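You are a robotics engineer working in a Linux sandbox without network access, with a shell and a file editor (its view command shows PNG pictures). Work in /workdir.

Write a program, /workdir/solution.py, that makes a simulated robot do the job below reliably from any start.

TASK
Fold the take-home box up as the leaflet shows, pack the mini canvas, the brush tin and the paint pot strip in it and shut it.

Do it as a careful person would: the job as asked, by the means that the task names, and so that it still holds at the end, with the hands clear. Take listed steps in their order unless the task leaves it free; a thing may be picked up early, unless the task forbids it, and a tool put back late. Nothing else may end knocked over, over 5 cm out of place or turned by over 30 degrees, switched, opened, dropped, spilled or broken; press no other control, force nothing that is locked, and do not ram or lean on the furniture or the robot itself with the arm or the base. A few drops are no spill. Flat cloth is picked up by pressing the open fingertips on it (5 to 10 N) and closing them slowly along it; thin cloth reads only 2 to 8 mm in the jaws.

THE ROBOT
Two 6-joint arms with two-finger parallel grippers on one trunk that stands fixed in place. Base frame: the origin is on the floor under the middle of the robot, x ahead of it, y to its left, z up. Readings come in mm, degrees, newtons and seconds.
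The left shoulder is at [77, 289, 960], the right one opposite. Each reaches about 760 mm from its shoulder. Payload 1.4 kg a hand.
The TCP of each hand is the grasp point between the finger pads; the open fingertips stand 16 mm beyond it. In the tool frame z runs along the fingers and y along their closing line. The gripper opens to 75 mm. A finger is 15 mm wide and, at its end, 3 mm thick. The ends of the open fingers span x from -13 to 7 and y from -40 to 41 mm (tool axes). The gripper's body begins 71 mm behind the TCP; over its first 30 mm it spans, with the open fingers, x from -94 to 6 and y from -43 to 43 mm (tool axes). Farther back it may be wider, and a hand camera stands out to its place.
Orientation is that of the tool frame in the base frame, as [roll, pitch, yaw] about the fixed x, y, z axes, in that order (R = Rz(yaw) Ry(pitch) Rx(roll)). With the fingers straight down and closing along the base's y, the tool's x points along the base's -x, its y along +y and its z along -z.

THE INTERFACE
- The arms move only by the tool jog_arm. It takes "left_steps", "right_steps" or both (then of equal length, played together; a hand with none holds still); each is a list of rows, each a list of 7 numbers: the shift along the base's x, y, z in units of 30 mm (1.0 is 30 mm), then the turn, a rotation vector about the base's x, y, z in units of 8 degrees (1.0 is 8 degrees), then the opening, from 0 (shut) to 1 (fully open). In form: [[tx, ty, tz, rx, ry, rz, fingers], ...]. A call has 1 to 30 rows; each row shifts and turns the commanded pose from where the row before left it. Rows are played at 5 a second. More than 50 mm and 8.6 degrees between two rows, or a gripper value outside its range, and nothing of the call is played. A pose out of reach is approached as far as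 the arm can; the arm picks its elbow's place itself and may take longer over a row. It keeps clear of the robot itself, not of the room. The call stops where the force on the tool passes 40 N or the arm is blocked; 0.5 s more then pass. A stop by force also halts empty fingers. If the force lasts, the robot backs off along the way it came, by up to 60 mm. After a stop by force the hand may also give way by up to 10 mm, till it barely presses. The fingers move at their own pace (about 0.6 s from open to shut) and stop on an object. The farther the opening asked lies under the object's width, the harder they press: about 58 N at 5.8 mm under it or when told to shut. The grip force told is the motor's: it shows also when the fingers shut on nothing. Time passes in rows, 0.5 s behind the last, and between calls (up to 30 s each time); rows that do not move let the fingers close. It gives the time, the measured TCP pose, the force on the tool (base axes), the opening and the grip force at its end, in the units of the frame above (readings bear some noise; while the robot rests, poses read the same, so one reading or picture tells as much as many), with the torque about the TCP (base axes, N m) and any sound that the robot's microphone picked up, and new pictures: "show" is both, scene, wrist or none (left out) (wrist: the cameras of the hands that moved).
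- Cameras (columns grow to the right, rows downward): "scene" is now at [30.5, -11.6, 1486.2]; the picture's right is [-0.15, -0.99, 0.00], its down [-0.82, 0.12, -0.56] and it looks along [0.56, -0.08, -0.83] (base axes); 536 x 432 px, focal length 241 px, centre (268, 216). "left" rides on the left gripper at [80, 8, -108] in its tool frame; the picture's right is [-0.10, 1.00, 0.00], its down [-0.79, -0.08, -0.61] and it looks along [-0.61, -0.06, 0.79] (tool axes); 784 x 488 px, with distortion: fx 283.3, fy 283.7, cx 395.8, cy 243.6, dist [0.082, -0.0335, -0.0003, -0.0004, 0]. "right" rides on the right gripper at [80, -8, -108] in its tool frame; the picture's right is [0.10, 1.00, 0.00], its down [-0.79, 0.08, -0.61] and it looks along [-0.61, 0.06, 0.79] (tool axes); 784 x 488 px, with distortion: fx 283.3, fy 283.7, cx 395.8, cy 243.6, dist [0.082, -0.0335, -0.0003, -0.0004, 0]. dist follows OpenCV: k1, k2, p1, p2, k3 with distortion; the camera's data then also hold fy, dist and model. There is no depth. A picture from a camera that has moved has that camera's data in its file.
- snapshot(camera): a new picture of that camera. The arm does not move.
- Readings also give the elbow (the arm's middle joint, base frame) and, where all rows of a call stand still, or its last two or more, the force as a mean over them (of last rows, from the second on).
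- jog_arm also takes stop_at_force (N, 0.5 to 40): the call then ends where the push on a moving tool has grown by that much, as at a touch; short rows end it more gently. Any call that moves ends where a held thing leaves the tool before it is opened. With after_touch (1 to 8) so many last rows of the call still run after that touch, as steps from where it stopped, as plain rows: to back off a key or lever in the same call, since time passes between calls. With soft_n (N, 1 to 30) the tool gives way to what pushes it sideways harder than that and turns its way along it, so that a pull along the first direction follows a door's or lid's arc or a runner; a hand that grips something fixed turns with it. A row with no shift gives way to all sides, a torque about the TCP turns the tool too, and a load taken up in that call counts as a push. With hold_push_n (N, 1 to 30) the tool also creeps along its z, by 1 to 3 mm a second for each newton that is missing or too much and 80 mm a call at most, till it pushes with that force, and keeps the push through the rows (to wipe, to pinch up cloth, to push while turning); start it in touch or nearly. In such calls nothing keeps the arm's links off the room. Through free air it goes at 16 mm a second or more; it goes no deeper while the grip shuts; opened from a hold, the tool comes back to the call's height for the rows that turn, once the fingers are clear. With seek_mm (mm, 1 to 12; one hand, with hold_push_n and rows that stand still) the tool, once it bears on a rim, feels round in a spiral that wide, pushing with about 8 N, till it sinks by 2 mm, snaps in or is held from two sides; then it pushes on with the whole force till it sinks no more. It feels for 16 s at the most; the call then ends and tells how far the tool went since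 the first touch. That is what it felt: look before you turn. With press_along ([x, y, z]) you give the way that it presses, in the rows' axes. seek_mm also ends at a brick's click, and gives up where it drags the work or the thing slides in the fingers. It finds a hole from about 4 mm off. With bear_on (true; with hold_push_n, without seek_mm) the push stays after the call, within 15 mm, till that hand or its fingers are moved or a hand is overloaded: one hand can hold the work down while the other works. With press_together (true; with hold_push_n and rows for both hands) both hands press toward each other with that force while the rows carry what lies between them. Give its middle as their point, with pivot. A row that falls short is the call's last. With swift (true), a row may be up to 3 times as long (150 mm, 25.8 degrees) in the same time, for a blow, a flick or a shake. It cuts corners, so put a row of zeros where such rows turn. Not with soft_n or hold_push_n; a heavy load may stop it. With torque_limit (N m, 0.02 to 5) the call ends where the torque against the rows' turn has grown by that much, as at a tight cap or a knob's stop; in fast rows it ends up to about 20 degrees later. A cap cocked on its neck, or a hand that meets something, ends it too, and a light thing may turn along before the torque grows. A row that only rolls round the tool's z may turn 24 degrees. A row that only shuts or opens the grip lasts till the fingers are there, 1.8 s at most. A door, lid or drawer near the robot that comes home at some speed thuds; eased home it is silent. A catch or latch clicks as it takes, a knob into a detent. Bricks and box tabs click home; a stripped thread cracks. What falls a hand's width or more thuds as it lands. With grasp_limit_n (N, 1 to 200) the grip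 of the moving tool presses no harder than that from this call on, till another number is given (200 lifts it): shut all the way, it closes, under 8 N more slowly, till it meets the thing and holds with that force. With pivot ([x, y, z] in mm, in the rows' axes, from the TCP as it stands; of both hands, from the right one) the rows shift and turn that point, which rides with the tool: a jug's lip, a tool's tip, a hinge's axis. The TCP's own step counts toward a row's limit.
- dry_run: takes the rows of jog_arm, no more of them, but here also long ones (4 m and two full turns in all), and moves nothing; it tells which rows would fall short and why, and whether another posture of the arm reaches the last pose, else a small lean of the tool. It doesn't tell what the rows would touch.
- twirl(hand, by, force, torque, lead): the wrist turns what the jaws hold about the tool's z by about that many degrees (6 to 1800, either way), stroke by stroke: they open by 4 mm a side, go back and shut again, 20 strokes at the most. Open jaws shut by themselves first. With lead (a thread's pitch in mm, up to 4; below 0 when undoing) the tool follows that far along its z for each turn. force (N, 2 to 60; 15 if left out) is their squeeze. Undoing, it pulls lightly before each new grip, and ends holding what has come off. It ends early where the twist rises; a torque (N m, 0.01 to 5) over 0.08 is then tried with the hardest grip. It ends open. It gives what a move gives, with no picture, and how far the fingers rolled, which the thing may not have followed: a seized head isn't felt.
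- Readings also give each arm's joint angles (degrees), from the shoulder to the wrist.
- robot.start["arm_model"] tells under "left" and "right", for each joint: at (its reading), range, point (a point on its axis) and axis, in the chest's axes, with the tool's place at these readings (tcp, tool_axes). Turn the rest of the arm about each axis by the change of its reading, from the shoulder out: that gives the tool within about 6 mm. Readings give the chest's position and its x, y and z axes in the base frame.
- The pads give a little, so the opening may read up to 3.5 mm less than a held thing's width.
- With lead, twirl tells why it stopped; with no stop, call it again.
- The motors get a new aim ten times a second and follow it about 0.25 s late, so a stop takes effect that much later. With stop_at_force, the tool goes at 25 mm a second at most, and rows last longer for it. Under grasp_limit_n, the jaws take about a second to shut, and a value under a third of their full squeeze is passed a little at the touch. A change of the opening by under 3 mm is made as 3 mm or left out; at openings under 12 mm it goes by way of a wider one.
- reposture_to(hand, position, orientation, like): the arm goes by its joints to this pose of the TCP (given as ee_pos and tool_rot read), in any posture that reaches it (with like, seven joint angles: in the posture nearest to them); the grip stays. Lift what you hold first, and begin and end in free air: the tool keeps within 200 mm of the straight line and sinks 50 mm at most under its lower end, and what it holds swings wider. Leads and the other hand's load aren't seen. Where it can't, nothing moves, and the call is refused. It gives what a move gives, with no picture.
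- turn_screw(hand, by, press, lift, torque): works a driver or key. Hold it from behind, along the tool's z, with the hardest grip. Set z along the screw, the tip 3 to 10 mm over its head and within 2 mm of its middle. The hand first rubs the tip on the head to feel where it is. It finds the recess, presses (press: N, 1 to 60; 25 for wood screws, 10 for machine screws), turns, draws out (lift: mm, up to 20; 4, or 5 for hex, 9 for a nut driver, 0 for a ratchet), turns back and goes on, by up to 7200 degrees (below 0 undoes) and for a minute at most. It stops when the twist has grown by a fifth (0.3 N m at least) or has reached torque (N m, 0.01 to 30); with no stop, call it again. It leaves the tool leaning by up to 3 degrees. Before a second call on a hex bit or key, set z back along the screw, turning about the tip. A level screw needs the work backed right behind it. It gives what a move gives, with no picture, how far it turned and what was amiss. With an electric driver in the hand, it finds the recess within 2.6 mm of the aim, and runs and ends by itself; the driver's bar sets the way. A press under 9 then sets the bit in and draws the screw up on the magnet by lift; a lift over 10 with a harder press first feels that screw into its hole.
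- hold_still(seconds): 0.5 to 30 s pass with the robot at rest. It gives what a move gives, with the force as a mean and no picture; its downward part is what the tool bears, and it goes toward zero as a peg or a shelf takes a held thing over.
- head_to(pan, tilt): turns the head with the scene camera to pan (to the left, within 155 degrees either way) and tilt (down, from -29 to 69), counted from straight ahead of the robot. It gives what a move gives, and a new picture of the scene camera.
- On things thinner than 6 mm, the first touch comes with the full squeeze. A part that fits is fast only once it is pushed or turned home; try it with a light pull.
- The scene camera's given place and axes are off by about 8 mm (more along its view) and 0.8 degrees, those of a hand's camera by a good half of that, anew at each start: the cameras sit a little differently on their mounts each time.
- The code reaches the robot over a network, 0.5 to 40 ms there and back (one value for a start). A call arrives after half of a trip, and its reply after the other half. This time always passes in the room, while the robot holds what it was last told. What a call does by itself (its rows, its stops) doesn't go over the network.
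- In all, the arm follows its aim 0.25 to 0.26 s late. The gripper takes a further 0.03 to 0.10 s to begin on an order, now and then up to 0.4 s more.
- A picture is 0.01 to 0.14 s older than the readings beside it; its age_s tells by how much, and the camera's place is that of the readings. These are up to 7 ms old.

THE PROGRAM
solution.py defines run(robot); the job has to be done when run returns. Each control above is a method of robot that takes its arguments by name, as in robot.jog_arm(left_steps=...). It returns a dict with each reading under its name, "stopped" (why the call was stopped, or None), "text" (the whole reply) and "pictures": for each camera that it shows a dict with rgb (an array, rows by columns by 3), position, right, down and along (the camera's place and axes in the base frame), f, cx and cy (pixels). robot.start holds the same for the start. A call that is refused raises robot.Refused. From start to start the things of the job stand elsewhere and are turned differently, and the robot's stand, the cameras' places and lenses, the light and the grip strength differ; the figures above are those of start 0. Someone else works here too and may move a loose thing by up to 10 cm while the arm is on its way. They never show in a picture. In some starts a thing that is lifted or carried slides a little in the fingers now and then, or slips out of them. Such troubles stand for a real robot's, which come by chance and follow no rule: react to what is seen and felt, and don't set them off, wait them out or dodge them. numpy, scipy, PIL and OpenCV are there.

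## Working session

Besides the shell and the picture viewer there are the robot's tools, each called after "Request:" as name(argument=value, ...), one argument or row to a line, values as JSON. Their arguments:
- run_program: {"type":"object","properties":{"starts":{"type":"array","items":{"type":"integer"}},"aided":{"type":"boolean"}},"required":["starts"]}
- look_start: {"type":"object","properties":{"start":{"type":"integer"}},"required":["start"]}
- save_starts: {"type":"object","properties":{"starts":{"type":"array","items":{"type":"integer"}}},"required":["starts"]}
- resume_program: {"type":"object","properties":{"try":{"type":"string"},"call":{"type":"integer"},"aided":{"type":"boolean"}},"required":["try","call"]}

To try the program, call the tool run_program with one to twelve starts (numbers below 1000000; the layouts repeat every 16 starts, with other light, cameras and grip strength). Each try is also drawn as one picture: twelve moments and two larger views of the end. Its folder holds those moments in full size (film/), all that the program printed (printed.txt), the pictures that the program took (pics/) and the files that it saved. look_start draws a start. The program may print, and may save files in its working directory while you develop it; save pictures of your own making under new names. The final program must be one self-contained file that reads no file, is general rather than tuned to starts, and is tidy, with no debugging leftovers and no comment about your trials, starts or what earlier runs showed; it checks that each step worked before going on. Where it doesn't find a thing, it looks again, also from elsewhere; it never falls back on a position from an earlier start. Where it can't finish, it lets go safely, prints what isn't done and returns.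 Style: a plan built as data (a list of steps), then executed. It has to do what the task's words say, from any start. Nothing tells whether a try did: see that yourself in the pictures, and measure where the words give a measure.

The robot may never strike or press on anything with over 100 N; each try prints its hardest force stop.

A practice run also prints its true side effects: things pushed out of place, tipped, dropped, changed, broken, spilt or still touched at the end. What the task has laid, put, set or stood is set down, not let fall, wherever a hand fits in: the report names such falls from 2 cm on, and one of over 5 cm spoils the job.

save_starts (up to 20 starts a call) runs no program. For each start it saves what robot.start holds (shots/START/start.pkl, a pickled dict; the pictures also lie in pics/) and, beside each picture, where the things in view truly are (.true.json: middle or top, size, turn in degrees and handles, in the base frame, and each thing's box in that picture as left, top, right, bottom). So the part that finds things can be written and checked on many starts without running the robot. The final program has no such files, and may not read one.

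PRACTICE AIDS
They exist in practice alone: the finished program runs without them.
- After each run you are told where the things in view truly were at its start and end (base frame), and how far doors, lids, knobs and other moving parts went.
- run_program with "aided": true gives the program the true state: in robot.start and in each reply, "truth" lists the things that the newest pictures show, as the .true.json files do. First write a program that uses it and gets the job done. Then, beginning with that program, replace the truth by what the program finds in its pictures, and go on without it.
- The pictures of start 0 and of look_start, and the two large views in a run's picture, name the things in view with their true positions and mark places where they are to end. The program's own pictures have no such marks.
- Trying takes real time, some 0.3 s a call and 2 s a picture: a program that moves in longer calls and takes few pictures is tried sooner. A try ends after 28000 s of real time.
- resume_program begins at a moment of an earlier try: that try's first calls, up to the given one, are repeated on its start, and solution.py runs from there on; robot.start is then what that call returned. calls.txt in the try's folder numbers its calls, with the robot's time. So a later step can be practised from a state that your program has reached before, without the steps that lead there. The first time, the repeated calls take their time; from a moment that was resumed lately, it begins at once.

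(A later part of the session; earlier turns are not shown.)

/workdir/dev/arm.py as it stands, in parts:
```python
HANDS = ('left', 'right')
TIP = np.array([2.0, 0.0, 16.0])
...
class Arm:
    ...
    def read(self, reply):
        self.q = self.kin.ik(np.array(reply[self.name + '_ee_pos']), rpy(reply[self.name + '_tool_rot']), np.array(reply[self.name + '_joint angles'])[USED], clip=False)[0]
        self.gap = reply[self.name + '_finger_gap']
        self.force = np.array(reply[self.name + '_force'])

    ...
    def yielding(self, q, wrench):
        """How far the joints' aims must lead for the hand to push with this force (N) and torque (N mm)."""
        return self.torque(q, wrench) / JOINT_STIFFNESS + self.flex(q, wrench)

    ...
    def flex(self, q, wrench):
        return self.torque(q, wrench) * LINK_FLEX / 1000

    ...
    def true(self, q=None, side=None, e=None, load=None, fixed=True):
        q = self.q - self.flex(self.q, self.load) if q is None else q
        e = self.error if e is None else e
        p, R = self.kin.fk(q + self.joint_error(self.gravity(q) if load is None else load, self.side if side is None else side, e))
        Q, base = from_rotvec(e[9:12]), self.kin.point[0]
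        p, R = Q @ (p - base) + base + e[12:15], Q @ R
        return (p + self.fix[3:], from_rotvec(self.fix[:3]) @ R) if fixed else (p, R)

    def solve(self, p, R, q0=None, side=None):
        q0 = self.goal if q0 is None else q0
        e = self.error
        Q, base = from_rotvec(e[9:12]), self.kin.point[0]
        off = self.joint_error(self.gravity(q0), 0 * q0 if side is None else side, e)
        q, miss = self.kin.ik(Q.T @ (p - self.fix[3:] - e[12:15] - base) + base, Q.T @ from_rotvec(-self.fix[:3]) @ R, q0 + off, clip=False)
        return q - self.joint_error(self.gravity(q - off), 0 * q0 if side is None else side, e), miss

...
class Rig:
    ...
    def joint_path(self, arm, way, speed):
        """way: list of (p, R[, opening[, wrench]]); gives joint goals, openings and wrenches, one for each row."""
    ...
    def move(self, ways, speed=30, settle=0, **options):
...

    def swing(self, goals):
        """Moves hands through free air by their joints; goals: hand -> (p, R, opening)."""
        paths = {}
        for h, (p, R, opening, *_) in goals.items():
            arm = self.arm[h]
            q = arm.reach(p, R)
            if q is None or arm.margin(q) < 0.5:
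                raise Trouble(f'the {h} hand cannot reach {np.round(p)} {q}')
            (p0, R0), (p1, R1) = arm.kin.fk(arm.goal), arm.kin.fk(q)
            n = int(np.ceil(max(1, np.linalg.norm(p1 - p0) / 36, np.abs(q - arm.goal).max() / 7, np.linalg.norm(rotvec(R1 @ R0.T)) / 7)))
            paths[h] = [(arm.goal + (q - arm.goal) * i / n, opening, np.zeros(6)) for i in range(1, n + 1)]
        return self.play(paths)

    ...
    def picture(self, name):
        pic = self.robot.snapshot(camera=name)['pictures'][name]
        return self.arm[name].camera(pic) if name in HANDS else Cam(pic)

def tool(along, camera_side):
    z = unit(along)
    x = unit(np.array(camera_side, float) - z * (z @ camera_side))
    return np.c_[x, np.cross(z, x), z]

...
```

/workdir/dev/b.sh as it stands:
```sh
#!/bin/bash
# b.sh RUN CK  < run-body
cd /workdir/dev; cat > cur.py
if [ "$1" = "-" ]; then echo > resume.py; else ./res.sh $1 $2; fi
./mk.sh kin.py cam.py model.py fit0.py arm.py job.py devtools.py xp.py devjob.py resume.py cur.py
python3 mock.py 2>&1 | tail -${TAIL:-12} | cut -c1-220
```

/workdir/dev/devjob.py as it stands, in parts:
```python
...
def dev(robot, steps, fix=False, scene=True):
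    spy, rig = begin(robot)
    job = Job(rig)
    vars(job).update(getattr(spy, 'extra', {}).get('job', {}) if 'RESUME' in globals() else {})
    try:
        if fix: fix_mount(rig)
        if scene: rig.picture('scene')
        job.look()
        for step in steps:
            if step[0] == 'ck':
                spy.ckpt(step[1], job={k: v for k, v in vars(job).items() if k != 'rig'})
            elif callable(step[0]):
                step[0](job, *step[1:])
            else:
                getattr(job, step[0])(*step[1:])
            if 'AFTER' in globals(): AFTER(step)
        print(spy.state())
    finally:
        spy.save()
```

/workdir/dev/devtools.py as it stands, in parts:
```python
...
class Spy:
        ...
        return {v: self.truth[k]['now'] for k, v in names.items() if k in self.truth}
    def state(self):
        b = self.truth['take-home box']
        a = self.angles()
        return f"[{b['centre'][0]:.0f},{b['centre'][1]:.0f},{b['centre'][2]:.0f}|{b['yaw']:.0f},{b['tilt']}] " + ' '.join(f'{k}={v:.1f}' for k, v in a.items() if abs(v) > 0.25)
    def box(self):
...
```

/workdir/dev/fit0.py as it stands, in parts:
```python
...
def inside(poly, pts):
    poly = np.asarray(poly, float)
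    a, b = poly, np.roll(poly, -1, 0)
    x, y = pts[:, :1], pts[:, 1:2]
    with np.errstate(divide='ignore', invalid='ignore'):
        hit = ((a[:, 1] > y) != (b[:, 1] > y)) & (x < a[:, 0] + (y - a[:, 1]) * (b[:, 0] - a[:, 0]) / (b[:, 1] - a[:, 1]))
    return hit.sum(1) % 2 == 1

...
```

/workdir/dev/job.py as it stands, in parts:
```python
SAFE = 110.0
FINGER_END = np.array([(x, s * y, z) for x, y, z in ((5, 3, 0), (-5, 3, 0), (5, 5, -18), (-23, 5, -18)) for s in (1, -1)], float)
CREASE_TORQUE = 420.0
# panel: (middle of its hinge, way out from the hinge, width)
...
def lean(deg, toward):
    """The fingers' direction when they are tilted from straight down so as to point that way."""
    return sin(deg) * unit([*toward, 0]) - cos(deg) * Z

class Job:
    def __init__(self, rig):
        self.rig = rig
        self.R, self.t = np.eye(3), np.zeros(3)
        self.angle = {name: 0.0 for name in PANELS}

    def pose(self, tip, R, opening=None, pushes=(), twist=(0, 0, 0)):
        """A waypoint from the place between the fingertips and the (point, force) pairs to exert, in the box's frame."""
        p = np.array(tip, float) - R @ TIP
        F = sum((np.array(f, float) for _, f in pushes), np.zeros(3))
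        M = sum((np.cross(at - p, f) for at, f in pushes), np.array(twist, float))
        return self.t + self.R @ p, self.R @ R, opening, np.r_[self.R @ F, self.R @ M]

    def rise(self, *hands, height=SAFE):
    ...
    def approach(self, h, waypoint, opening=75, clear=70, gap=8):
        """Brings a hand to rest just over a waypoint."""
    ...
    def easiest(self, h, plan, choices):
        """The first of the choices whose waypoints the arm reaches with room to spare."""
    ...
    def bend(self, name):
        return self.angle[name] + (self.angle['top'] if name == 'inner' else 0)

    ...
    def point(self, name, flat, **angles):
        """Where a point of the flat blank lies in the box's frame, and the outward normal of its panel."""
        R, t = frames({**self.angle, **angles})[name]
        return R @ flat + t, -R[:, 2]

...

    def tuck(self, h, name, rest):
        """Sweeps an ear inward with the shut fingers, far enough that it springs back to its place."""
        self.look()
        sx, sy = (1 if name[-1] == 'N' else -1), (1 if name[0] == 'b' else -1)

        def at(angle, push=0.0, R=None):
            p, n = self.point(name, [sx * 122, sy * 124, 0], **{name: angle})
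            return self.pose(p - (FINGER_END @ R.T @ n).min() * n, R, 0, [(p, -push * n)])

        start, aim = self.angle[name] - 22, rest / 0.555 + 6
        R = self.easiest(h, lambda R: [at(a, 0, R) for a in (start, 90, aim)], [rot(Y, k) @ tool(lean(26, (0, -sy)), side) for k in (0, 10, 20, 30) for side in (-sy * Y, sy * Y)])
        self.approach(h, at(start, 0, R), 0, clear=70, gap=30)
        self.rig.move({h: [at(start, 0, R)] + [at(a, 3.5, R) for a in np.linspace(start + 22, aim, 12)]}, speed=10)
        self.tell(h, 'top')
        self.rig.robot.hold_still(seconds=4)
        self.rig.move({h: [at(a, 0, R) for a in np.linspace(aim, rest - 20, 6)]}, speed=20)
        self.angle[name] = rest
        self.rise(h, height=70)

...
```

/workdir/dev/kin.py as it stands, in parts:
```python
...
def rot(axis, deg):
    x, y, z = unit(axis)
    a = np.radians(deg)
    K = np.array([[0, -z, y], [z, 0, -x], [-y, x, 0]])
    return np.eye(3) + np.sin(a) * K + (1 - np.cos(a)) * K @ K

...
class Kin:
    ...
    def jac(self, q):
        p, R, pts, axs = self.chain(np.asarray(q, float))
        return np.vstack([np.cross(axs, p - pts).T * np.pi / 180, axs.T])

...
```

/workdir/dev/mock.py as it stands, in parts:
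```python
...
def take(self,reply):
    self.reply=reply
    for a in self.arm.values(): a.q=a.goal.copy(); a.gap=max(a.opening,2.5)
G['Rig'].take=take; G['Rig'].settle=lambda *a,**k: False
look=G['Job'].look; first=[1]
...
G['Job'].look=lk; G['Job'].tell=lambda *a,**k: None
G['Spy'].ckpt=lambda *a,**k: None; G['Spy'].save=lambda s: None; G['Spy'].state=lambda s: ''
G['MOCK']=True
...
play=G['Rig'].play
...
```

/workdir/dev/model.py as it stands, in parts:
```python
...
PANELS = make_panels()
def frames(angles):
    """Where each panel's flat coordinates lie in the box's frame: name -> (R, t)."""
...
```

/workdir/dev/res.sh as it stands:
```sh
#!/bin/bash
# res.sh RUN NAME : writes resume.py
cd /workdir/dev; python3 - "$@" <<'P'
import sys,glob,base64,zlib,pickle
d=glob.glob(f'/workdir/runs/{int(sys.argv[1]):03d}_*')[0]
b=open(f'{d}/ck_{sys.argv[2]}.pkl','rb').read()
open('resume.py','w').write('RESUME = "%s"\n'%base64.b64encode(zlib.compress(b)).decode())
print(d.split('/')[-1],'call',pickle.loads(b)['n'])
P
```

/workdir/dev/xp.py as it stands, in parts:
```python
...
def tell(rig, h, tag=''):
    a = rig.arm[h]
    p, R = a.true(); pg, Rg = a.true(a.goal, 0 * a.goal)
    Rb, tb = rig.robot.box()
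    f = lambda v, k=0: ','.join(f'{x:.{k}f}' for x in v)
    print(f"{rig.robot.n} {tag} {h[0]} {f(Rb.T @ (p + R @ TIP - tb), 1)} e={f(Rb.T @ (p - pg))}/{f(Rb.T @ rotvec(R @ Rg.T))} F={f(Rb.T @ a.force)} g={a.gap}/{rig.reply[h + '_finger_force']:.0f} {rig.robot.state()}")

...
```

View /workdir/start0/pics/000_scene.png

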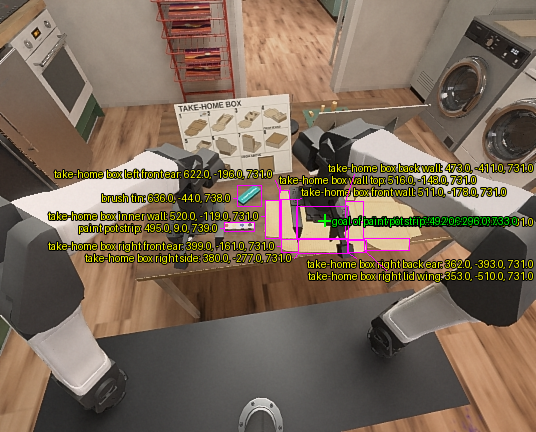

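```bash
cd /workdir; ls runs/028 runs/028/pics; cat runs/028/printed.txt | cut -c1-250 | tail -40
```

```text
ls: cannot access 'runs/028': No such file or directory
ls: cannot access 'runs/028/pics': No such file or directory
cat: runs/028/printed.txt: No such file or directory
```

```bash
cd /workdir; ls runs pics; d=$(ls -d runs/028*); ls $d $d/pics; cat $d/printed.txt | cut -c1-250 | tail -40
```

```text
pics:
a.png
b.png
scenes0.png
scenes1.png

runs:
002_start1
003_start3
004_start3
005_start3
006_start3
007_start3
008_start3
009_start3
010_start3
011_start3
012_start3
013_start3
014_start3
015_start3
016_start3
017_start3
018_start3
019_start3
020_start3
021_start3
022_start0
022_start1
022_start2
022_start3
023_start3
024_start3
025_start3
026_start3
027_start3
028_start3
runs/028_start3:
calls.txt
ck_e.pkl
ck_i.pkl
ck_r.pkl
film
film.png
log.pkl
pics
printed.txt
solution.py

runs/028_start3/pics:
120_scene.json
120_scene.png
203_scene.json
203_scene.png
204_left.json
204_left.png
204_scene.json
204_scene.png
205_left.json
205_left.png
205_scene.json
205_scene.png
206_left.json
206_left.png
206_scene.json
206_scene.png
207_left.json
207_left.png
207_scene.json
207_scene.png
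94 dragged r 6.1,16.6,2.7 e=-6,-4,-0/0,1,0 F=-1,-3,1 g=75.0/0 [400,-170,731|173,0] sideN=76.7 sideF=75.5 fearN=-0.9 bearN=-0.9
stroke inner from -0 to 44 tilt 44 lean 0 side -1 score 8
101 top r 21.0,-170.8,21.8 e=1,-2,-1/-0,0,0 F=0,0,21 g=47.2/7 [401,-173,732|173,0] sideN=76.6 sideF=75.4 fearN=-0.9 bearN=-0.9 top=3.6 inner=45.0
stroke inner from 22 to 90 tilt 48 lean 0 side -1 score 8
107 top r 19.9,-167.5,24.1 e=2,-5,-1/-0,1,1 F=-1,-3,19 g=53.3/0 [401,-191,732|173,0] sideN=76.6 sideF=75.3 fearN=-0.9 bearN=-0.9 inner=29.1
stroke inner from 29 to 104 tilt 48 lean 0 side -1 score 8
113 top r 20.1,-139.6,21.2 e=1,-0,-1/-0,1,1 F=-0,-1,21 g=43.5/0 [402,-191,732|173,0] sideN=76.6 sideF=75.3 fearN=-0.9 bearN=-0.9 top=9.2 inner=98.7
CKPT i 115
   choice 0 22
121 hold l -1.1,-72.4,0.3 e=-1,-2,-3/-1,0,-0 F=1,1,18 g=0.0/38 [402,-191,731|173,0] sideN=76.6 sideF=75.3 fearN=-0.9 bearN=-0.9 top=0.4 inner=55.7
   choice 0 24
125 top r 98.6,54.2,37.4 e=23,-4,-4/-2,-5,2 F=-2,1,-1 g=0.0/35 [402,-191,731|173,0] sideN=56.2 sideF=75.3 fearN=-0.9 bearN=170.2 top=0.4 inner=55.7
   choice 0 30
132 top r -89.6,57.9,46.7 e=-14,-0,5/-1,3,0 F=5,1,1 g=0.0/35 [402,-191,731|173,0] sideN=61.1 sideF=60.2 fearN=-0.9 bearN=98.8 bearF=150.0 top=0.4 inner=55.6
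   choice 0 42
143 hold r -1.1,31.6,2.8 e=-1,1,-1/1,0,-0 F=1,-0,28 g=0.0/36 [402,-191,731|173,0] sideN=61.1 sideF=62.6 fearN=-0.8 bearN=98.8 bearF=87.4 top=0.4 inner=55.6
   choice 1 58
147 top l 97.3,-50.0,41.3 e=11,7,-1/2,-2,-1 F=-1,-0,2 g=0.0/36 [402,-191,731|173,0] sideN=70.7 sideF=62.6 fearN=-1.1 bearN=98.7 bearF=87.4 top=0.4 inner=55.6
   choice 5 42
154 top l -103.9,-49.1,54.6 e=-17,8,12/3,4,1 F=4,-4,0 g=0.0/35 [402,-191,731|173,0] sideN=69.1 sideF=77.0 fearN=-1.1 fearF=0.7 bearN=98.7 bearF=87.4 top=0.3 inner=55.6
CKPT e 157
   choice 1 29
161 under l 11.8,-195.4,24.2 e=-6,-1,5/-1,1,0 F=3,-1,2 g=0.0/35 [402,-191,731|173,0] sideN=69.1 sideF=77.0 fearN=-1.1 fearF=0.7 bearN=98.7 bearF=87.4 top=0.3 inner=55.6
162 45 l 26.6,-114.9,75.6 e=8,7,-5/-0,-1,-2 F=-1,-1,-1 g=0.0/35 [402,-191,731|173,0] sideN=69.1 sideF=77.0 fearN=-1.1 fearF=0.7 bearN=98.7 bearF=87.4 front=0.9 top=0.5 inner=55.7
163 90 l 27.2,-63.9,58.2 e=9,-6,-20/-3,-2,0 F=3,-2,1 g=0.0/35 [402,-191,731|173,0] sideN=69.1 sideF=77.0 fearN=-1.1 fearF=0.7 bearN=98.7 bearF=87.4 front=0.9 top=0.5 inner=55.7
164 flat l 34.5,-98.8,13.5 e=16,-25,-34/-7,-3,1 F=4,-2,1 g=48.2/0 [402,-191,731|173,0] sideN=69.1 sideF=77.0 fearN=-1.1 fearF=0.7 bearN=98.7 bearF=87.4 inner=50.7
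165 down l 13.8,-80.3,17.8 e=-4,-4,-15/-1,1,0 F=2,-3,4 g=34.2/0 [402,-191,731|173,0] sideN=69.1 sideF=77.0 fearN=-1.0 fearF=0.7 bearN=98.7 bearF=87.4 inner=50.7
166 shut l 23.5,-93.5,3.1 e=5,-5,-16/-2,-2,0 F=-4,5,2 g=9.0/0 [402,-191,731|173,0] sideN=69.1 sideF=77.0 fearN=-1.0 fearF=0.7 bearN=98.7 bearF=87.4 inner=50.7
CKPT r 166
[402,-191,731|173,0] sideN=69.1 sideF=77.0 fearN=-1.0 fearF=0.7 bearN=98.7 bearF=87.4 inner=50.7
```

View /workdir/runs/028_start3/film.png

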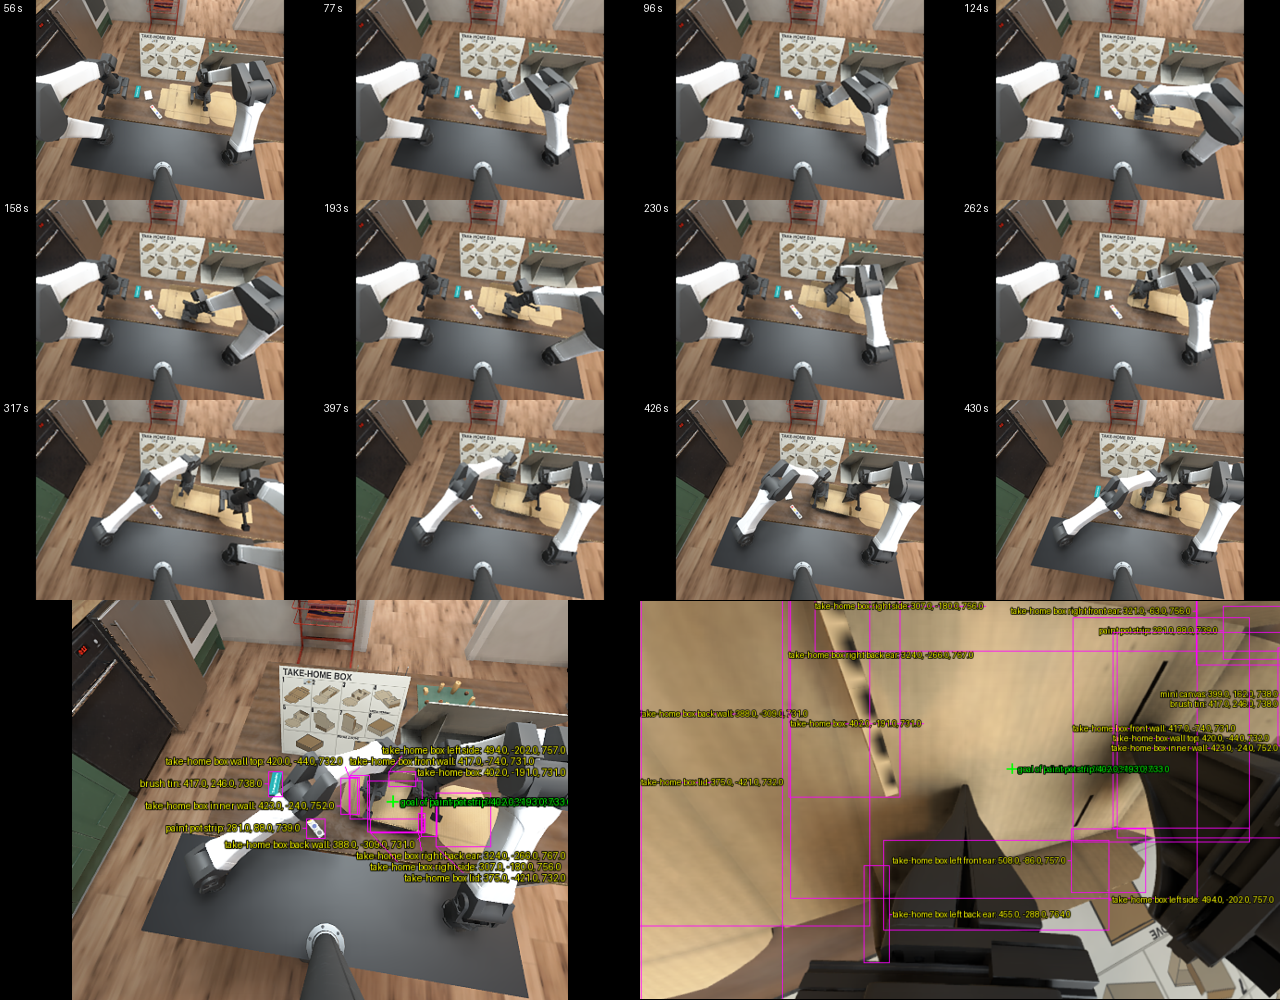

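```bash
cd /workdir/dev; python3 - <<'E'
s=open('arm.py').read()
s=s.replace('''    def swing(self, goals):''','''    def follow(self, h, way, most, speed=8, **options):
        """Follows waypoints against an unknown load, pushing the harder the more the hand lags; gives the last lag."""
        arm = self.arm[h]
        force = arm.load[:3]
        for p, R, opening, *_ in way:
            lever = np.vstack([np.eye(3), np.cross(R @ TIP, np.eye(3)).T])
            path = self.joint_path(arm, [(p, R, opening, lever @ force)], speed)
            self.play({h: path + path[-1:]}, **options)
            lag = p + R @ TIP - arm.tip()
            give = np.stack([(arm.kin.jac(arm.goal) @ arm.yielding(arm.goal, w))[:3] for w in lever.T], 1)
            force = force + 0.75 * np.linalg.solve(give + 0.3 * np.eye(3), lag)
            force = force / max(1, np.linalg.norm(force) / most)
            if VERBOSE: self.job.tell(h, f'f={np.round(self.job.R.T @ force)}')
        return lag

    def swing(self, goals):''')
s=s.replace('''    def solve(self, p, R, q0=None''','''    def tip(self):
        p, R = self.true()
        return p + R @ TIP

    def solve(self, p, R, q0=None''')
s=s.replace("HANDS = ('left', 'right')","VERBOSE = False\nHANDS = ('left', 'right')")
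open('arm.py','w').write(s)
s=open('job.py').read()
a=s.index('    def tuck(self'); 
s=s[:a]+'''    def touch(self, name, flat, R, anchor=0.0, **angles):
        """Where the shut fingertips are when the fingers just touch a panel's outer face, opposite a point of the flat blank."""
        Q, t = frames({**self.angle, **angles})[name]
        flat = np.array([*flat, 0.0]) + anchor * R[:, 2] @ Q
        local = flat + SHUT_FINGERS @ R.T @ Q
        return Q @ (flat - local[inside(PANELS[name][3], local), 2].max() * Z) + t

    def tuck(self, h, name, rest):
        """Sweeps an ear inward with the shut fingers, far enough that it springs back to its place."""
        self.look()
        sx, sy = (1 if name[-1] == 'N' else -1), (1 if name[0] == 'b' else -1)

        def at(angle, R):
            return self.pose(self.touch(name, [sx * 120, sy * 126], R, 15, **{name: angle}), R, 0)

        start, aim = self.angle[name] - 20, 22 + (rest - 8) / 0.61
        R = self.easiest(h, lambda R: [at(a, R) for a in (start, 45, 90, aim)], [tool(lean(a, (sx * k, -sy)), sy * Y) for a in (28, 35) for k in (0.7, 0.35, 0, -0.35, -0.7)])
        self.approach(h, at(start, R), 0, clear=70, gap=10)
        self.rig.follow(h, [at(a, R) for a in [*np.linspace(start, aim, 12), aim, aim]], 7)
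        self.tell(h, 'top')
        self.rig.robot.hold_still(seconds=3)
        self.rig.move({h: [at(a, R) for a in np.linspace(aim, rest - 20, 6)]}, speed=15)
        self.angle[name] = rest
        self.rise(h, height=70)

    def roll_front(self, h):
        self.look()
        curl = self.bend('inner')

        def at(front, curl, tilt, wrap=None):
            angles = dict(front=front, top=max(0, curl - 90), inner=min(curl, 90))
            R = rot(X, tilt) @ upright
            if wrap is None:
                return self.pose(self.touch('inner', [18, -185], R, **angles), R, 0)
            p = self.point('inner', [18, -185, 0], **angles)[0] + Z
            across = rot(X, tilt) @ Y
            gap = (p[1] + 93.0 + wrap) / across[1]
            return self.pose(p - across * gap / 2, R, gap)

        upright = self.easiest(h, lambda R: [self.pose([18, -88, 20], R)], [rot(Y, k) @ tool(-Z, X) for k in (0, 10, 20, 30)])
        self.approach(h, at(0, curl - 20, 55), 0, gap=6)
        self.rig.follow(h, [at(0, curl - 20, 55), at(0, curl, 55)] + [at(f, curl + 10, 55) for f in (0, 10, 20, 30, 40, 50)], 10)
        self.rig.picture('scene'); self.tell(h, '50')
        self.rig.follow(h, [at(f, curl + 10, t) for f, t in ((60, 50), (70, 45), (80, 40), (88, 35))], 10)
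        self.rig.picture('scene'); self.tell(h, '90')
        self.rig.follow(h, [at(90, c, t, 8) for c, t in ((70, 30), (80, 26), (90, 22))], 16)
        self.rig.picture('left'); self.tell(h, 'flat')
        self.rig.follow(h, [at(90, c, t, w) for c, t, w in ((100, 18, 6), (110, 14, 3), (120, 10, 0), (130, 6, 0), (140, 3, 0))], 22)
        self.rig.picture('left'); self.tell(h, 'down')
        self.rig.follow(h, [at(90, c, 0, 0) for c in (150, 160, 170, 180, 180)], 22)
        self.tell(h, 'shut')
        self.angle.update(front=90, top=90, inner=90)
'''
s=s.replace(s[s.index('FINGER_END'):s.index('CREASE_TORQUE')],'''SHUT_FINGERS = np.array([(x, s * np.interp(d, [0, 20, 61], [2.6, 6, 24]), -d) for d in range(0, 62, 2) for x in (5, -5 - d) for s in (1, -1)])
''')
s=s.replace("        self.rig = rig\n","        self.rig = rig\n        rig.job = self\n")
open('job.py','w').write(s)
s=open('mock.py').read()
s=s.replace("a.q=a.goal.copy();","a.q=a.goal+a.flex(a.goal,a.load);")
open('mock.py','w').write(s)
E
TAIL=30 ./b.sh 28 e <<'E'
def verbose(job, v):
    global VERBOSE; VERBOSE = v
STEPS=[(verbose,True),('tuck','left','fearN',82),(verbose,False),('tuck','left','fearF',82),('ck','e2'),(verbose,True),('roll_front','left'),('ck','r')]
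def run(robot): dev(robot, STEPS)
E
```

```text
028_start3 call 157
   choice 0 28
  near: ('tuck', 'left', 'fearN') [('l body other-body', 3), ('l fing fearN', 5)]
   choice 5 34
  near: ('tuck', 'left', 'fearF') [('l fing fearF', 6)]
   choice 1 29

mock ok: sim 86s cpu 1.0s
```

Request:
resume_program(
  try="028_start3",
  call=157,
  aided=true,
)

```text
start 3: the program ran to its end; ended at 501 s after 73 calls; force stops 0; side effects: kit box is still touched; picture: runs/029_start3/film.png
truly, at the start (base frame, mm): take-home box middle [417.0, -124.0, 731.0], turned 177.0 degrees; mini canvas middle [399.0, 162.0, 738.0], turned -160.0 degrees; take-home box inside top [417.0, -126.0, 733.0], turned 177.0 degrees; brush tin middle [417.0, 246.0, 738.0], turned 3.0 degrees; paint pot strip middle [281.0, 88.0, 739.0], turned -134.0 degrees; take-home box inner wall middle [427.0, 54.0, 731.0], turned to -0.0 degrees (shut 90.0, open 0.0); take-home box right side middle [304.0, -118.0, 731.0], turned to 0.0 degrees (shut 90.0, open 0.0); take-home box wall top middle [425.0, 24.0, 731.0], turned to -0.0 degrees (shut 90.0, open 0.0); take-home box right front ear middle [311.0, 0.0, 731.0], turned to -0.0 degrees (shut 90.0, open 0.0); take-home box front wall middle [423.0, -6.0, 731.0], turned to -0.0 degrees (shut 90.0, open 0.0); take-home box right back ear middle [298.0, -235.0, 731.0], turned to 0.0 degrees (shut 90.0, open 0.0); take-home box back wall middle [411.0, -242.0, 731.0], turned to -0.0 degrees (shut 90.0, open 0.0); take-home box left front ear middle [536.0, -12.0, 731.0], turned to -0.0 degrees (shut 90.0, open 0.0); take-home box left side middle [530.0, -130.0, 731.0], turned to 0.0 degrees (shut 90.0, open 0.0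); box leaflet middle [657.0, 44.0, 863.0], turned -90.0 degrees; take-home box right lid wing middle [302.0, -353.0, 731.0], turned to 0.0 degrees (shut 90.0, open 0.0)
truly, at the end (base frame, mm): take-home box middle [402.0, -191.0, 731.0], turned 173.0 degrees; mini canvas middle [399.0, 162.0, 738.0], turned -160.0 degrees; take-home box inside top [402.0, -193.0, 733.0], turned 173.0 degrees; brush tin middle [417.0, 246.0, 738.0], turned 3.0 degrees; paint pot strip middle [281.0, 88.0, 739.0], turned -134.0 degrees; take-home box right front ear middle [346.0, -91.0, 766.0], turned to 82.2 degrees (shut 90.0, open 0.0); take-home box front wall middle [417.0, -74.0, 731.0], turned to -0.0 degrees (shut 90.0, open 0.0); take-home box wall top middle [420.0, -44.0, 732.0], turned to 0.5 degrees (shut 90.0, open 0.0); take-home box back wall middle [388.0, -309.0, 731.0], turned to 0.2 degrees (shut 90.0, open 0.0); take-home box inner wall middle [422.0, -26.0, 753.0], turned to 55.7 degrees (shut 90.0, open 0.0); take-home box left back ear middle [459.0, -288.0, 766.0], turned to 87.3 degrees (shut 90.0, open 0.0); take-home box right back ear middle [325.0, -266.0, 766.0], turned to 98.6 degrees (shut 90.0, open 0.0); take-home box left front ear middle [481.0, -108.0, 766.0], turned to 82.7 degrees (shut 90.0, open 0.0); take-home box left side middle [497.0, -203.0, 757.0], turned to 70.6 degrees (shut 90.0, open 0.0); take-home box right side middle [307.0, -180.0, 757.0], turned to 69.9 degrees (shut 90.0, open 0.0); take-home box lid middle [375.0, -421.0, 732.0], turned to -0.1 degrees (shut 90.0, open 0.0)
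truly, parts that move: take-home box inner wall turns from 90 (shut) to 0 (open) degrees: -0 at the start, -0.1 to 98.8 on the way, 55.7 at the end; take-home box right side turns from 90 (shut) to 0 (open) degrees: 0 at the start, 0 to 92 on the way, 69.9 at the end; take-home box wall top turns from 90 (shut) to 0 (open) degrees: -0 at the start, -0.8 to 10 on the way, 0.5 at the end; take-home box right front ear turns from 90 (shut) to 0 (open) degrees: -0 at the start, -1.1 to 141.1 on the way, 82.2 at the end; take-home box front wall turns from 90 (shut) to 0 (open) degrees: -0 at the start, -0.2 to 6.4 on the way, -0 at the end; take-home box right back ear turns from 90 (shut) to 0 (open) degrees: 0 at the start, -0.9 to 170.2 on the way, 98.6 at the end; take-home box back wall turns from 90 (shut) to 0 (open) degrees: -0 at the start, -0.1 to 0.2 on the way, 0.2 at the end; take-home box left front ear turns from 90 (shut) to 0 (open) degrees: -0 at the start, -0.1 to 142.1 on the way, 82.7 at the end
eN=69.9 sideF=70.6 fearN=82.2 fearF=82.7 bearN=98.6 bearF=87.4 top=0.5 inner=55.7
219 flat l 16.3,-79.5,55.2 e=-2,-0,0/-0,-0,-0 F=3,-3,-0 g=46.8/0 [402,-191,731|173,0] sideN=69.9 sideF=70.6 fearN=82.2 fearF=82.7 bearN=98.6 bearF=87.4 top=0.5 inner=55.7
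220 f=[-0.  1. -1.] l 17.0,-78.3,52.2 e=-1,-0,1/-0,0,-0 F=4,-3,1 g=43.8/0 [402,-191,731|173,0] sideN=69.9 sideF=70.6 fearN=82.2 fearF=82.7 bearN=98.6 bearF=87.4 top=0.5 inner=55.7
221 f=[ 0.  1. -1.] l 16.5,-74.6,46.8 e=-1,2,0/0,-0,0 F=5,-3,0 g=39.8/0 [402,-191,731|173,0] sideN=69.9 sideF=70.6 fearN=82.2 fearF=82.7 bearN=98.6 bearF=87.4 top=0.5 inner=55.7
222 f=[-0.  0. -1.] l 19.1,-75.0,42.7 e=1,1,0/-0,-0,0 F=4,-4,-0 g=34.8/0 [402,-191,731|173,0] sideN=69.9 sideF=70.6 fearN=82.2 fearF=82.7 bearN=98.6 bearF=87.4 top=0.5 inner=55.7
223 f=[ 0.  0. -1.] l 17.6,-76.4,38.3 e=-0,0,-0/-0,-0,0 F=6,-5,0 g=31.8/0 [402,-191,731|173,0] sideN=69.9 sideF=70.6 fearN=82.2 fearF=82.7 bearN=98.6 bearF=87.4 top=0.5 inner=55.7
224 f=[ 0.  0. -1.] l 16.2,-77.5,35.0 e=-2,1,1/-0,-0,1 F=4,-5,0 g=28.8/0 [402,-191,731|173,0] sideN=69.9 sideF=70.6 fearN=82.2 fearF=82.7 bearN=98.6 bearF=87.4 top=0.5 inner=55.7
225 down l 16.2,-77.5,35.0 e=-2,1,1/-0,-0,1 F=4,-5,0 g=28.8/0 [402,-191,731|173,0] sideN=69.9 sideF=70.6 fearN=82.2 fearF=82.7 bearN=98.6 bearF=87.4 top=0.5 inner=55.7
226 f=[0. 0. 0.] l 17.7,-80.0,25.3 e=-0,0,-5/-0,-1,1 F=4,-5,0 g=24.8/0 [402,-191,731|173,0] sideN=69.9 sideF=70.6 fearN=82.2 fearF=82.7 bearN=98.6 bearF=87.4 top=0.5 inner=55.7
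227 f=[ 1. -0. -0.] l 11.9,-77.2,31.2 e=-6,5,5/1,1,0 F=-6,5,-1 g=20.8/0 [402,-191,731|173,0] sideN=69.9 sideF=70.6 fearN=82.2 fearF=82.7 bearN=98.6 bearF=87.4 top=0.5 inner=55.7
228 f=[ 1. -0.  0.] l 18.2,-85.0,21.6 e=0,0,-2/-1,-1,-0 F=-4,4,-1 g=14.8/0 [402,-191,731|173,0] sideN=69.9 sideF=70.6 fearN=82.2 fearF=82.7 bearN=98.6 bearF=87.4 top=0.5 inner=55.7
229 f=[ 1. -0.  0.] l 17.1,-86.0,21.7 e=-1,2,-0/-0,-0,-0 F=-5,5,-1 g=9.6/0 [402,-191,731|173,0] sideN=69.9 sideF=70.6 fearN=82.2 fearF=82.7 bearN=98.6 bearF=87.4 top=0.5 inner=55.7
230 f=[ 1. -1.  0.] l 17.1,-86.6,21.2 e=-1,1,-1/-0,-0,-0 F=0,1,-2 g=9.6/0 [402,-191,731|173,0] sideN=69.9 sideF=70.6 fearN=82.2 fearF=82.7 bearN=98.6 bearF=87.4 top=0.5 inner=55.7
230 shut l 17.1,-86.6,21.2 e=-1,1,-1/-0,-0,-0 F=0,1,-2 g=9.6/0 [402,-191,731|173,0] sideN=69.9 sideF=70.6 fearN=82.2 fearF=82.7 bearN=98.6 bearF=87.4 top=0.5 inner=55.7
CKPT r 230
[402,-191,731|173,0] sideN=69.9 sideF=70.6 fearN=82.2 fearF=82.7 bearN=98.6 bearF=87.4 top=0.5 inner=55.7
```

```bash
cd /workdir; sed -e 's/\[402,-191,731|173,0\]//; s/bearN=[0-9.]* bearF=[0-9.]*//' runs/029_start3/printed.txt | cut -c1-170 | awk 'NR<=50' | sed -e 's/fearN=82.2 fearF=82.7//'
```

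```text
   choice 0 28
162 f=[ 0.  0. -1.] l 153.2,-100.4,0.9 e=-3,-0,2/-0,1,0 F=-1,-0,1 g=0.0/35  sideN=69.1 sideF=77.0 fearN=-1.1 fearF=0.7  top=0.3 inner=55.6
163 f=[0. 0. 0.] l 138.3,-117.5,3.0 e=-0,-2,-3/-0,0,0 F=2,1,-2 g=0.0/35  sideN=69.1 sideF=77.0 fearN=-1.1 fearF=0.7  top=0.3 inner=55.6
164 f=[0. 0. 0.] l 128.7,-123.6,9.6 e=1,1,-1/0,-0,0 F=4,-1,0 g=0.0/35  sideN=70.6 sideF=77.0 fearN=2.8 fearF=0.7  top=0.3 inner=55.5
165 f=[ 0. -0.  0.] l 123.1,-131.4,12.2 e=3,0,-1/0,-0,0 F=1,0,-1 g=0.0/36  sideN=72.9 sideF=77.0 fearN=3.5 fearF=0.7  top=0.3 inner=55.5
166 f=[ 0. -0. -0.] l 109.2,-134.3,20.6 e=-0,2,4/1,0,0 F=5,-1,1 g=0.0/35  sideN=80.2 sideF=77.0 fearN=5.6 fearF=0.7  top=0.3 inner=55.5
167 f=[-0. -0. -0.] l 98.8,-135.0,22.0 e=4,-0,-0/0,-0,0 F=5,-2,1 g=0.0/35  sideN=89.7 sideF=77.0 fearN=8.4 fearF=0.7  top=0.3 inner=55.5
168 f=[-1.  0. -1.] l 85.1,-130.7,27.2 e=4,-5,-1/-1,-1,0 F=5,-3,0 g=0.0/35  sideN=92.0 sideF=77.0 fearN=25.6 fearF=0.7  top=0.3 inner=55.5
169 f=[-0.  1. -1.] l 68.0,-115.2,31.4 e=-2,-2,-0/0,-0,1 F=5,-4,0 g=0.0/35  sideN=91.7 sideF=77.0 fearN=62.1 fearF=0.7  top=0.3 inner=55.5
170 f=[-0.  1. -0.] l 62.0,-98.2,33.6 e=-2,-0,-0/0,0,0 F=5,-4,-0 g=0.0/35  sideN=90.7 sideF=77.0 fearN=92.4 fearF=0.7  top=0.3 inner=55.5
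171 f=[ 0.  1. -1.] l 61.2,-87.3,34.6 e=-2,-3,0/-0,0,0 F=5,-6,0 g=0.0/36  sideN=90.8 sideF=77.0 fearN=112.1 fearF=0.7  top=0.3 inner=55.5
172 f=[ 0.  1. -1.] l 61.1,-69.4,34.5 e=-4,1,1/1,1,-0 F=5,-5,0 g=0.0/35  sideN=73.3 sideF=77.0 fearN=126.6 fearF=0.7  top=0.3 inner=55.5
173 f=[ 1.  1. -1.] l 65.6,-57.8,32.4 e=-4,3,1/1,1,-0 F=5,-3,1 g=0.0/35  sideN=69.9 sideF=77.0 fearN=139.7 fearF=0.7  top=0.3 inner=55.5
174 f=[ 1.  1. -1.] l 66.2,-58.4,32.6 e=-4,2,1/1,1,0 F=2,-3,1 g=0.0/35  sideN=69.9 sideF=77.0 fearN=140.0 fearF=0.7  top=0.3 inner=55.5
175 f=[ 1.  1. -1.] l 69.2,-60.6,32.7 e=-1,0,1/-0,0,0 F=4,-4,0 g=0.0/35  sideN=69.9 sideF=77.0 fearN=140.6 fearF=0.7  top=0.3 inner=55.5
175 top l 69.2,-60.6,32.7 e=-1,0,1/-0,0,0 F=4,-4,0 g=0.0/35  sideN=69.9 sideF=77.0 fearN=140.6 fearF=0.7  top=0.3 inner=55.5
   choice 5 34
195 top l -63.8,-58.1,29.6 e=2,2,-0/0,-0,0 F=3,-3,1 g=0.0/35  sideN=69.9 sideF=71.1 fearN=82.2 fearF=141.8  top=0.3 inner=55.5
CKPT e2 198
   choice 1 29
202 f=[ 1. -0. -0.] l 10.0,-181.3,20.5 e=-8,1,5/-0,1,0 F=1,-0,2 g=0.0/35  sideN=69.9 sideF=70.6   top=0.3 inner=55.5
203 f=[ 1. -0. -0.] l 17.8,-174.1,25.4 e=-0,-1,-1/-1,-1,-0 F=-2,-0,-2 g=0.0/36  sideN=69.9 sideF=70.6   front=0.7 top=0.3 inner=55.5
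204 f=[1. 0. 0.] l 20.0,-171.9,26.1 e=2,-3,-4/-1,-2,0 F=0,-1,-3 g=0.0/36  sideN=69.9 sideF=70.6   front=1.5 top=0.7 inner=56.2
205 f=[1. 1. 0.] l 19.1,-164.0,40.7 e=1,-2,-2/-1,-1,0 F=-2,-0,-2 g=0.0/36  sideN=69.9 sideF=70.6   front=6.4 top=3.1 inner=66.3
206 f=[0. 1. 0.] l 20.0,-155.9,53.1 e=2,-2,-2/-0,-1,-0 F=0,-2,-1 g=0.0/36  sideN=69.9 sideF=70.6   front=6.3 top=4.5 inner=77.8
207 f=[-0.  1.  0.] l 21.9,-139.9,67.3 e=4,3,2/0,-1,-1 F=1,-1,-2 g=0.0/36  sideN=69.9 sideF=70.6   top=0.5 inner=55.7
208 f=[-0.  1.  0.] l 18.3,-130.8,73.6 e=0,0,1/-0,-1,-0 F=0,-0,-1 g=0.0/35  sideN=69.9 sideF=70.6   top=0.5 inner=55.7
209 f=[-0.  1. -0.] l 17.3,-116.8,79.7 e=-1,1,1/-0,-0,-0 F=0,-1,-2 g=0.0/36  sideN=69.9 sideF=70.6   top=0.5 inner=55.7
210 50 l 17.3,-116.8,79.7 e=-1,1,1/-0,-0,-0 F=0,-1,-2 g=0.0/36  sideN=69.9 sideF=70.6   top=0.5 inner=55.7
211 f=[-0.  0.  0.] l 16.5,-101.1,83.6 e=-1,2,2/0,0,-0 F=-1,-1,-2 g=0.0/36  sideN=69.9 sideF=70.6   top=0.5 inner=55.7
212 f=[-0.  0. -0.] l 17.7,-87.5,86.5 e=-0,2,4/0,0,-0 F=3,-2,1 g=0.0/35  sideN=69.9 sideF=70.6   top=0.5 inner=55.7
213 f=[-0.  0. -1.] l 16.7,-76.0,82.7 e=-1,-1,1/-0,-0,-0 F=3,-1,1 g=0.0/35  sideN=69.9 sideF=70.6   top=0.5 inner=55.7
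214 f=[-0.  0. -1.] l 17.8,-63.3,79.6 e=-0,1,1/-0,0,-0 F=3,-2,1 g=0.0/35  sideN=69.9 sideF=70.6   top=0.5 inner=55.7
215 90 l 17.8,-63.3,79.6 e=-0,1,1/-0,0,-0 F=3,-2,1 g=0.0/35  sideN=69.9 sideF=70.6   top=0.5 inner=55.7
216 f=[-0.  0. -1.] l 17.7,-80.1,63.6 e=-0,1,0/-0,-0,-0 F=5,-1,1 g=46.8/0  sideN=69.9 sideF=70.6   top=0.5 inner=55.7
217 f=[-0.  1. -1.] l 16.7,-80.3,60.3 e=-1,-1,1/-0,-0,-0 F=3,-3,-0 g=46.8/0  sideN=69.9 sideF=70.6   top=0.5 inner=55.7
218 f=[ 0.  1. -1.] l 16.3,-79.5,55.2 e=-2,-0,0/-0,-0,-0 F=3,-3,-0 g=46.8/0  sideN=69.9 sideF=70.6   top=0.5 inner=55.7
219 flat l 16.3,-79.5,55.2 e=-2,-0,0/-0,-0,-0 F=3,-3,-0 g=46.8/0  sideN=69.9 sideF=70.6   top=0.5 inner=55.7
220 f=[-0.  1. -1.] l 17.0,-78.3,52.2 e=-1,-0,1/-0,0,-0 F=4,-3,1 g=43.8/0  sideN=69.9 sideF=70.6   top=0.5 inner=55.7
221 f=[ 0.  1. -1.] l 16.5,-74.6,46.8 e=-1,2,0/0,-0,0 F=5,-3,0 g=39.8/0  sideN=69.9 sideF=70.6   top=0.5 inner=55.7
222 f=[-0.  0. -1.] l 19.1,-75.0,42.7 e=1,1,0/-0,-0,0 F=4,-4,-0 g=34.8/0  sideN=69.9 sideF=70.6   top=0.5 inner=55.7
223 f=[ 0.  0. -1.] l 17.6,-76.4,38.3 e=-0,0,-0/-0,-0,0 F=6,-5,0 g=31.8/0  sideN=69.9 sideF=70.6   top=0.5 inner=55.7
224 f=[ 0.  0. -1.] l 16.2,-77.5,35.0 e=-2,1,1/-0,-0,1 F=4,-5,0 g=28.8/0  sideN=69.9 sideF=70.6   top=0.5 inner=55.7
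225 down l 16.2,-77.5,35.0 e=-2,1,1/-0,-0,1 F=4,-5,0 g=28.8/0  sideN=69.9 sideF=70.6   top=0.5 inner=55.7
226 f=[0. 0. 0.] l 17.7,-80.0,25.3 e=-0,0,-5/-0,-1,1 F=4,-5,0 g=24.8/0  sideN=69.9 sideF=70.6   top=0.5 inner=55.7
227 f=[ 1. -0. -0.] l 11.9,-77.2,31.2 e=-6,5,5/1,1,0 F=-6,5,-1 g=20.8/0  sideN=69.9 sideF=70.6   top=0.5 inner=55.7
228 f=[ 1. -0.  0.] l 18.2,-85.0,21.6 e=0,0,-2/-1,-1,-0 F=-4,4,-1 g=14.8/0  sideN=69.9 sideF=70.6   top=0.5 inner=55.7
229 f=[ 1. -0.  0.] l 17.1,-86.0,21.7 e=-1,2,-0/-0,-0,-0 F=-5,5,-1 g=9.6/0  sideN=69.9 sideF=70.6   top=0.5 inner=55.7
230 f=[ 1. -1.  0.] l 17.1,-86.6,21.2 e=-1,1,-1/-0,-0,-0 F=0,1,-2 g=9.6/0  sideN=69.9 sideF=70.6   top=0.5 inner=55.7
230 shut l 17.1,-86.6,21.2 e=-1,1,-1/-0,-0,-0 F=0,1,-2 g=9.6/0  sideN=69.9 sideF=70.6   top=0.5 inner=55.7
```

```bash
cd /workdir/dev; python3 - <<'E'
s=open('job.py').read()
s=s.replace("return Q @ (flat - local[inside(PANELS[name][3], local), 2].max() * Z) + t","return np.maximum(Q @ (flat - local[inside(PANELS[name][3], local), 2].max() * Z) + t, [-999, -999, floor])")
s=s.replace("def touch(self, name, flat, R, anchor=0.0, **angles):","def touch(self, name, flat, R, anchor=0.0, floor=9.0, **angles):")
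s=s.replace("self.angle[name] - 20, 22","self.angle[name] - 15, 22")
a=s.index('    def roll_front(self'); 
s=s[:a]+'''    def roll_front(self, h):
        self.look()
        curl = self.bend('inner') + 3

        def at(front, curl, tilt, wrap=None, back=0):
            angles = dict(front=front, top=max(0, curl - 90), inner=min(curl, 90))
            R = rot(X, tilt) @ upright
            if wrap is None:
                return self.pose(self.touch('inner', [18, -182], R, floor=4.5, **angles) - back * Y, R, 0)
            p = self.point('inner', [18, -185, 0], **angles)[0] + Z
            across = rot(X, tilt) @ Y
            gap = (p[1] + 93.0 + wrap) / across[1]
            return self.pose(p - across * gap / 2, R, gap)

        upright = self.easiest(h, lambda R: [self.pose([18, -88, 20], R)], [rot(Y, k) @ tool(-Z, X) for k in (0, 10, 20, 30)])
        self.approach(h, at(0, curl, 50, back=28), 0, gap=3)
        self.rig.follow(h, [at(0, curl, 50, back=b) for b in (28, 14, 0)] + [at(f, curl, 50) for f in (7, 14, 22, 30, 40, 50)], 10)
        self.rig.picture('scene'); self.tell(h, '50')
        self.rig.follow(h, [at(f, curl, 50) for f in (60, 70, 80, 90)] + [at(90, c, t) for c, t in ((40, 45), (55, 40), (70, 35))], 16)
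        self.rig.picture('scene'); self.tell(h, '90')
        self.rig.follow(h, [at(90, c, t, 8) for c, t in ((72, 20), (80, 20), (90, 20))], 18, speed=5)
        self.rig.picture('left'); self.tell(h, 'flat')
        self.rig.follow(h, [at(90, c, t, w) for c, t, w in ((100, 18, 6), (110, 14, 3), (120, 10, 0), (130, 6, 0), (140, 3, 0))], 22)
        self.rig.picture('left'); self.tell(h, 'down')
        self.rig.follow(h, [at(90, c, 0, 0) for c in (150, 160, 170, 180, 180)], 22)
        self.tell(h, 'shut')
        self.angle.update(front=90, top=90, inner=90)
'''
open('job.py','w').write(s)
s=open('devtools.py').read()
s=s.replace("""        return f"[{b['centre'][0]:.0f},{b['centre'][1]:.0f},{b['centre'][2]:.0f}|{b['yaw']:.0f},{b['tilt']}] " + ' '.join(f'{k}={v:.1f}' for k, v in a.items() if abs(v) > 0.25)""",
"""        a['box'] = np.array([*b['centre'], b['yaw'], b['tilt']], float)
        old = {} if full else self.__dict__.setdefault('told', {})
        new = {k: v for k, v in a.items() if np.abs(v - old.get(k, 0)).max() > 1.2}
        old.update(new)
        return ' '.join(f"{k}={','.join(f'{x:.0f}' for x in np.atleast_1d(v))}" for k, v in new.items())""")
s=s.replace("def state(self):","def state(self, full=False):")
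open('devtools.py','w').write(s)
s=open('devjob.py').read()
s=s.replace("print(spy.state())","print(spy.state(True))")
s+='''
def verbose(job, v):
    global VERBOSE; VERBOSE = v
'''
open('devjob.py','w').write(s)
s=open('mock.py').read()
s=s.replace("G['Spy'].state=lambda s: ''","G['Spy'].state=lambda *s: ''")
open('mock.py','w').write(s)
E
grep -n STEPS -A4 ../runs/028_start3/solution.py | tail -8 | cut -c1-400
```

```text
927:STEPS=[('drag','right',(10,0),(395,-190)),('crease','right','inner',50),('ck','i'),('park','right'),('hold','left',-70),('tuck','right','bearN',82),('tuck','right','bearF',82),('release','left'),('hold','right',30),('tuck','left','fearN',82),('tuck','left','fearF',82),('ck','e'),('roll_front','left'),('ck','r')]
928-def run(robot):
929:    dev(robot, STEPS)
```

```bash
cd /workdir/dev; TAIL=30 ./b.sh 27 n <<'E'
STEPS=[('drag','right',(10,0),(395,-190)),('crease','right','inner',20),('ck','i'),('park','right'),('hold','left',-60),('tuck','right','bearN',82),('tuck','right','bearF',82),('release','left'),('hold','right',30),('tuck','left','fearN',82),('tuck','left','fearF',82),('ck','e'),(verbose,1),('roll_front','left'),('ck','r')]
def run(robot): dev(robot, STEPS)
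E
```

```text
027_start3 call 87
stroke inner from -0 to 44 tilt 44 lean 0 side -1 score 8
   choice 0 28
   choice 0 27
  near: ('tuck', 'right', 'bearN') [('r fing bearN', 10)]
   choice 0 27
  near: ('tuck', 'right', 'bearF') [('r fing bearF', 9)]
   choice 0 42
  near: ('hold', 'right', 30) [('r body bearF', 11)]
   choice 0 31
  near: ('tuck', 'left', 'fearN') [('l body other-body', 1), ('l fing fearN', 10)]
   choice 0 28
  near: ('tuck', 'left', 'fearF') [('l body other-body', 2), ('l fing fearF', 8), ('l fing other-body', 11)]
   choice 1 32

mock ok: sim 199s cpu 2.2s
```

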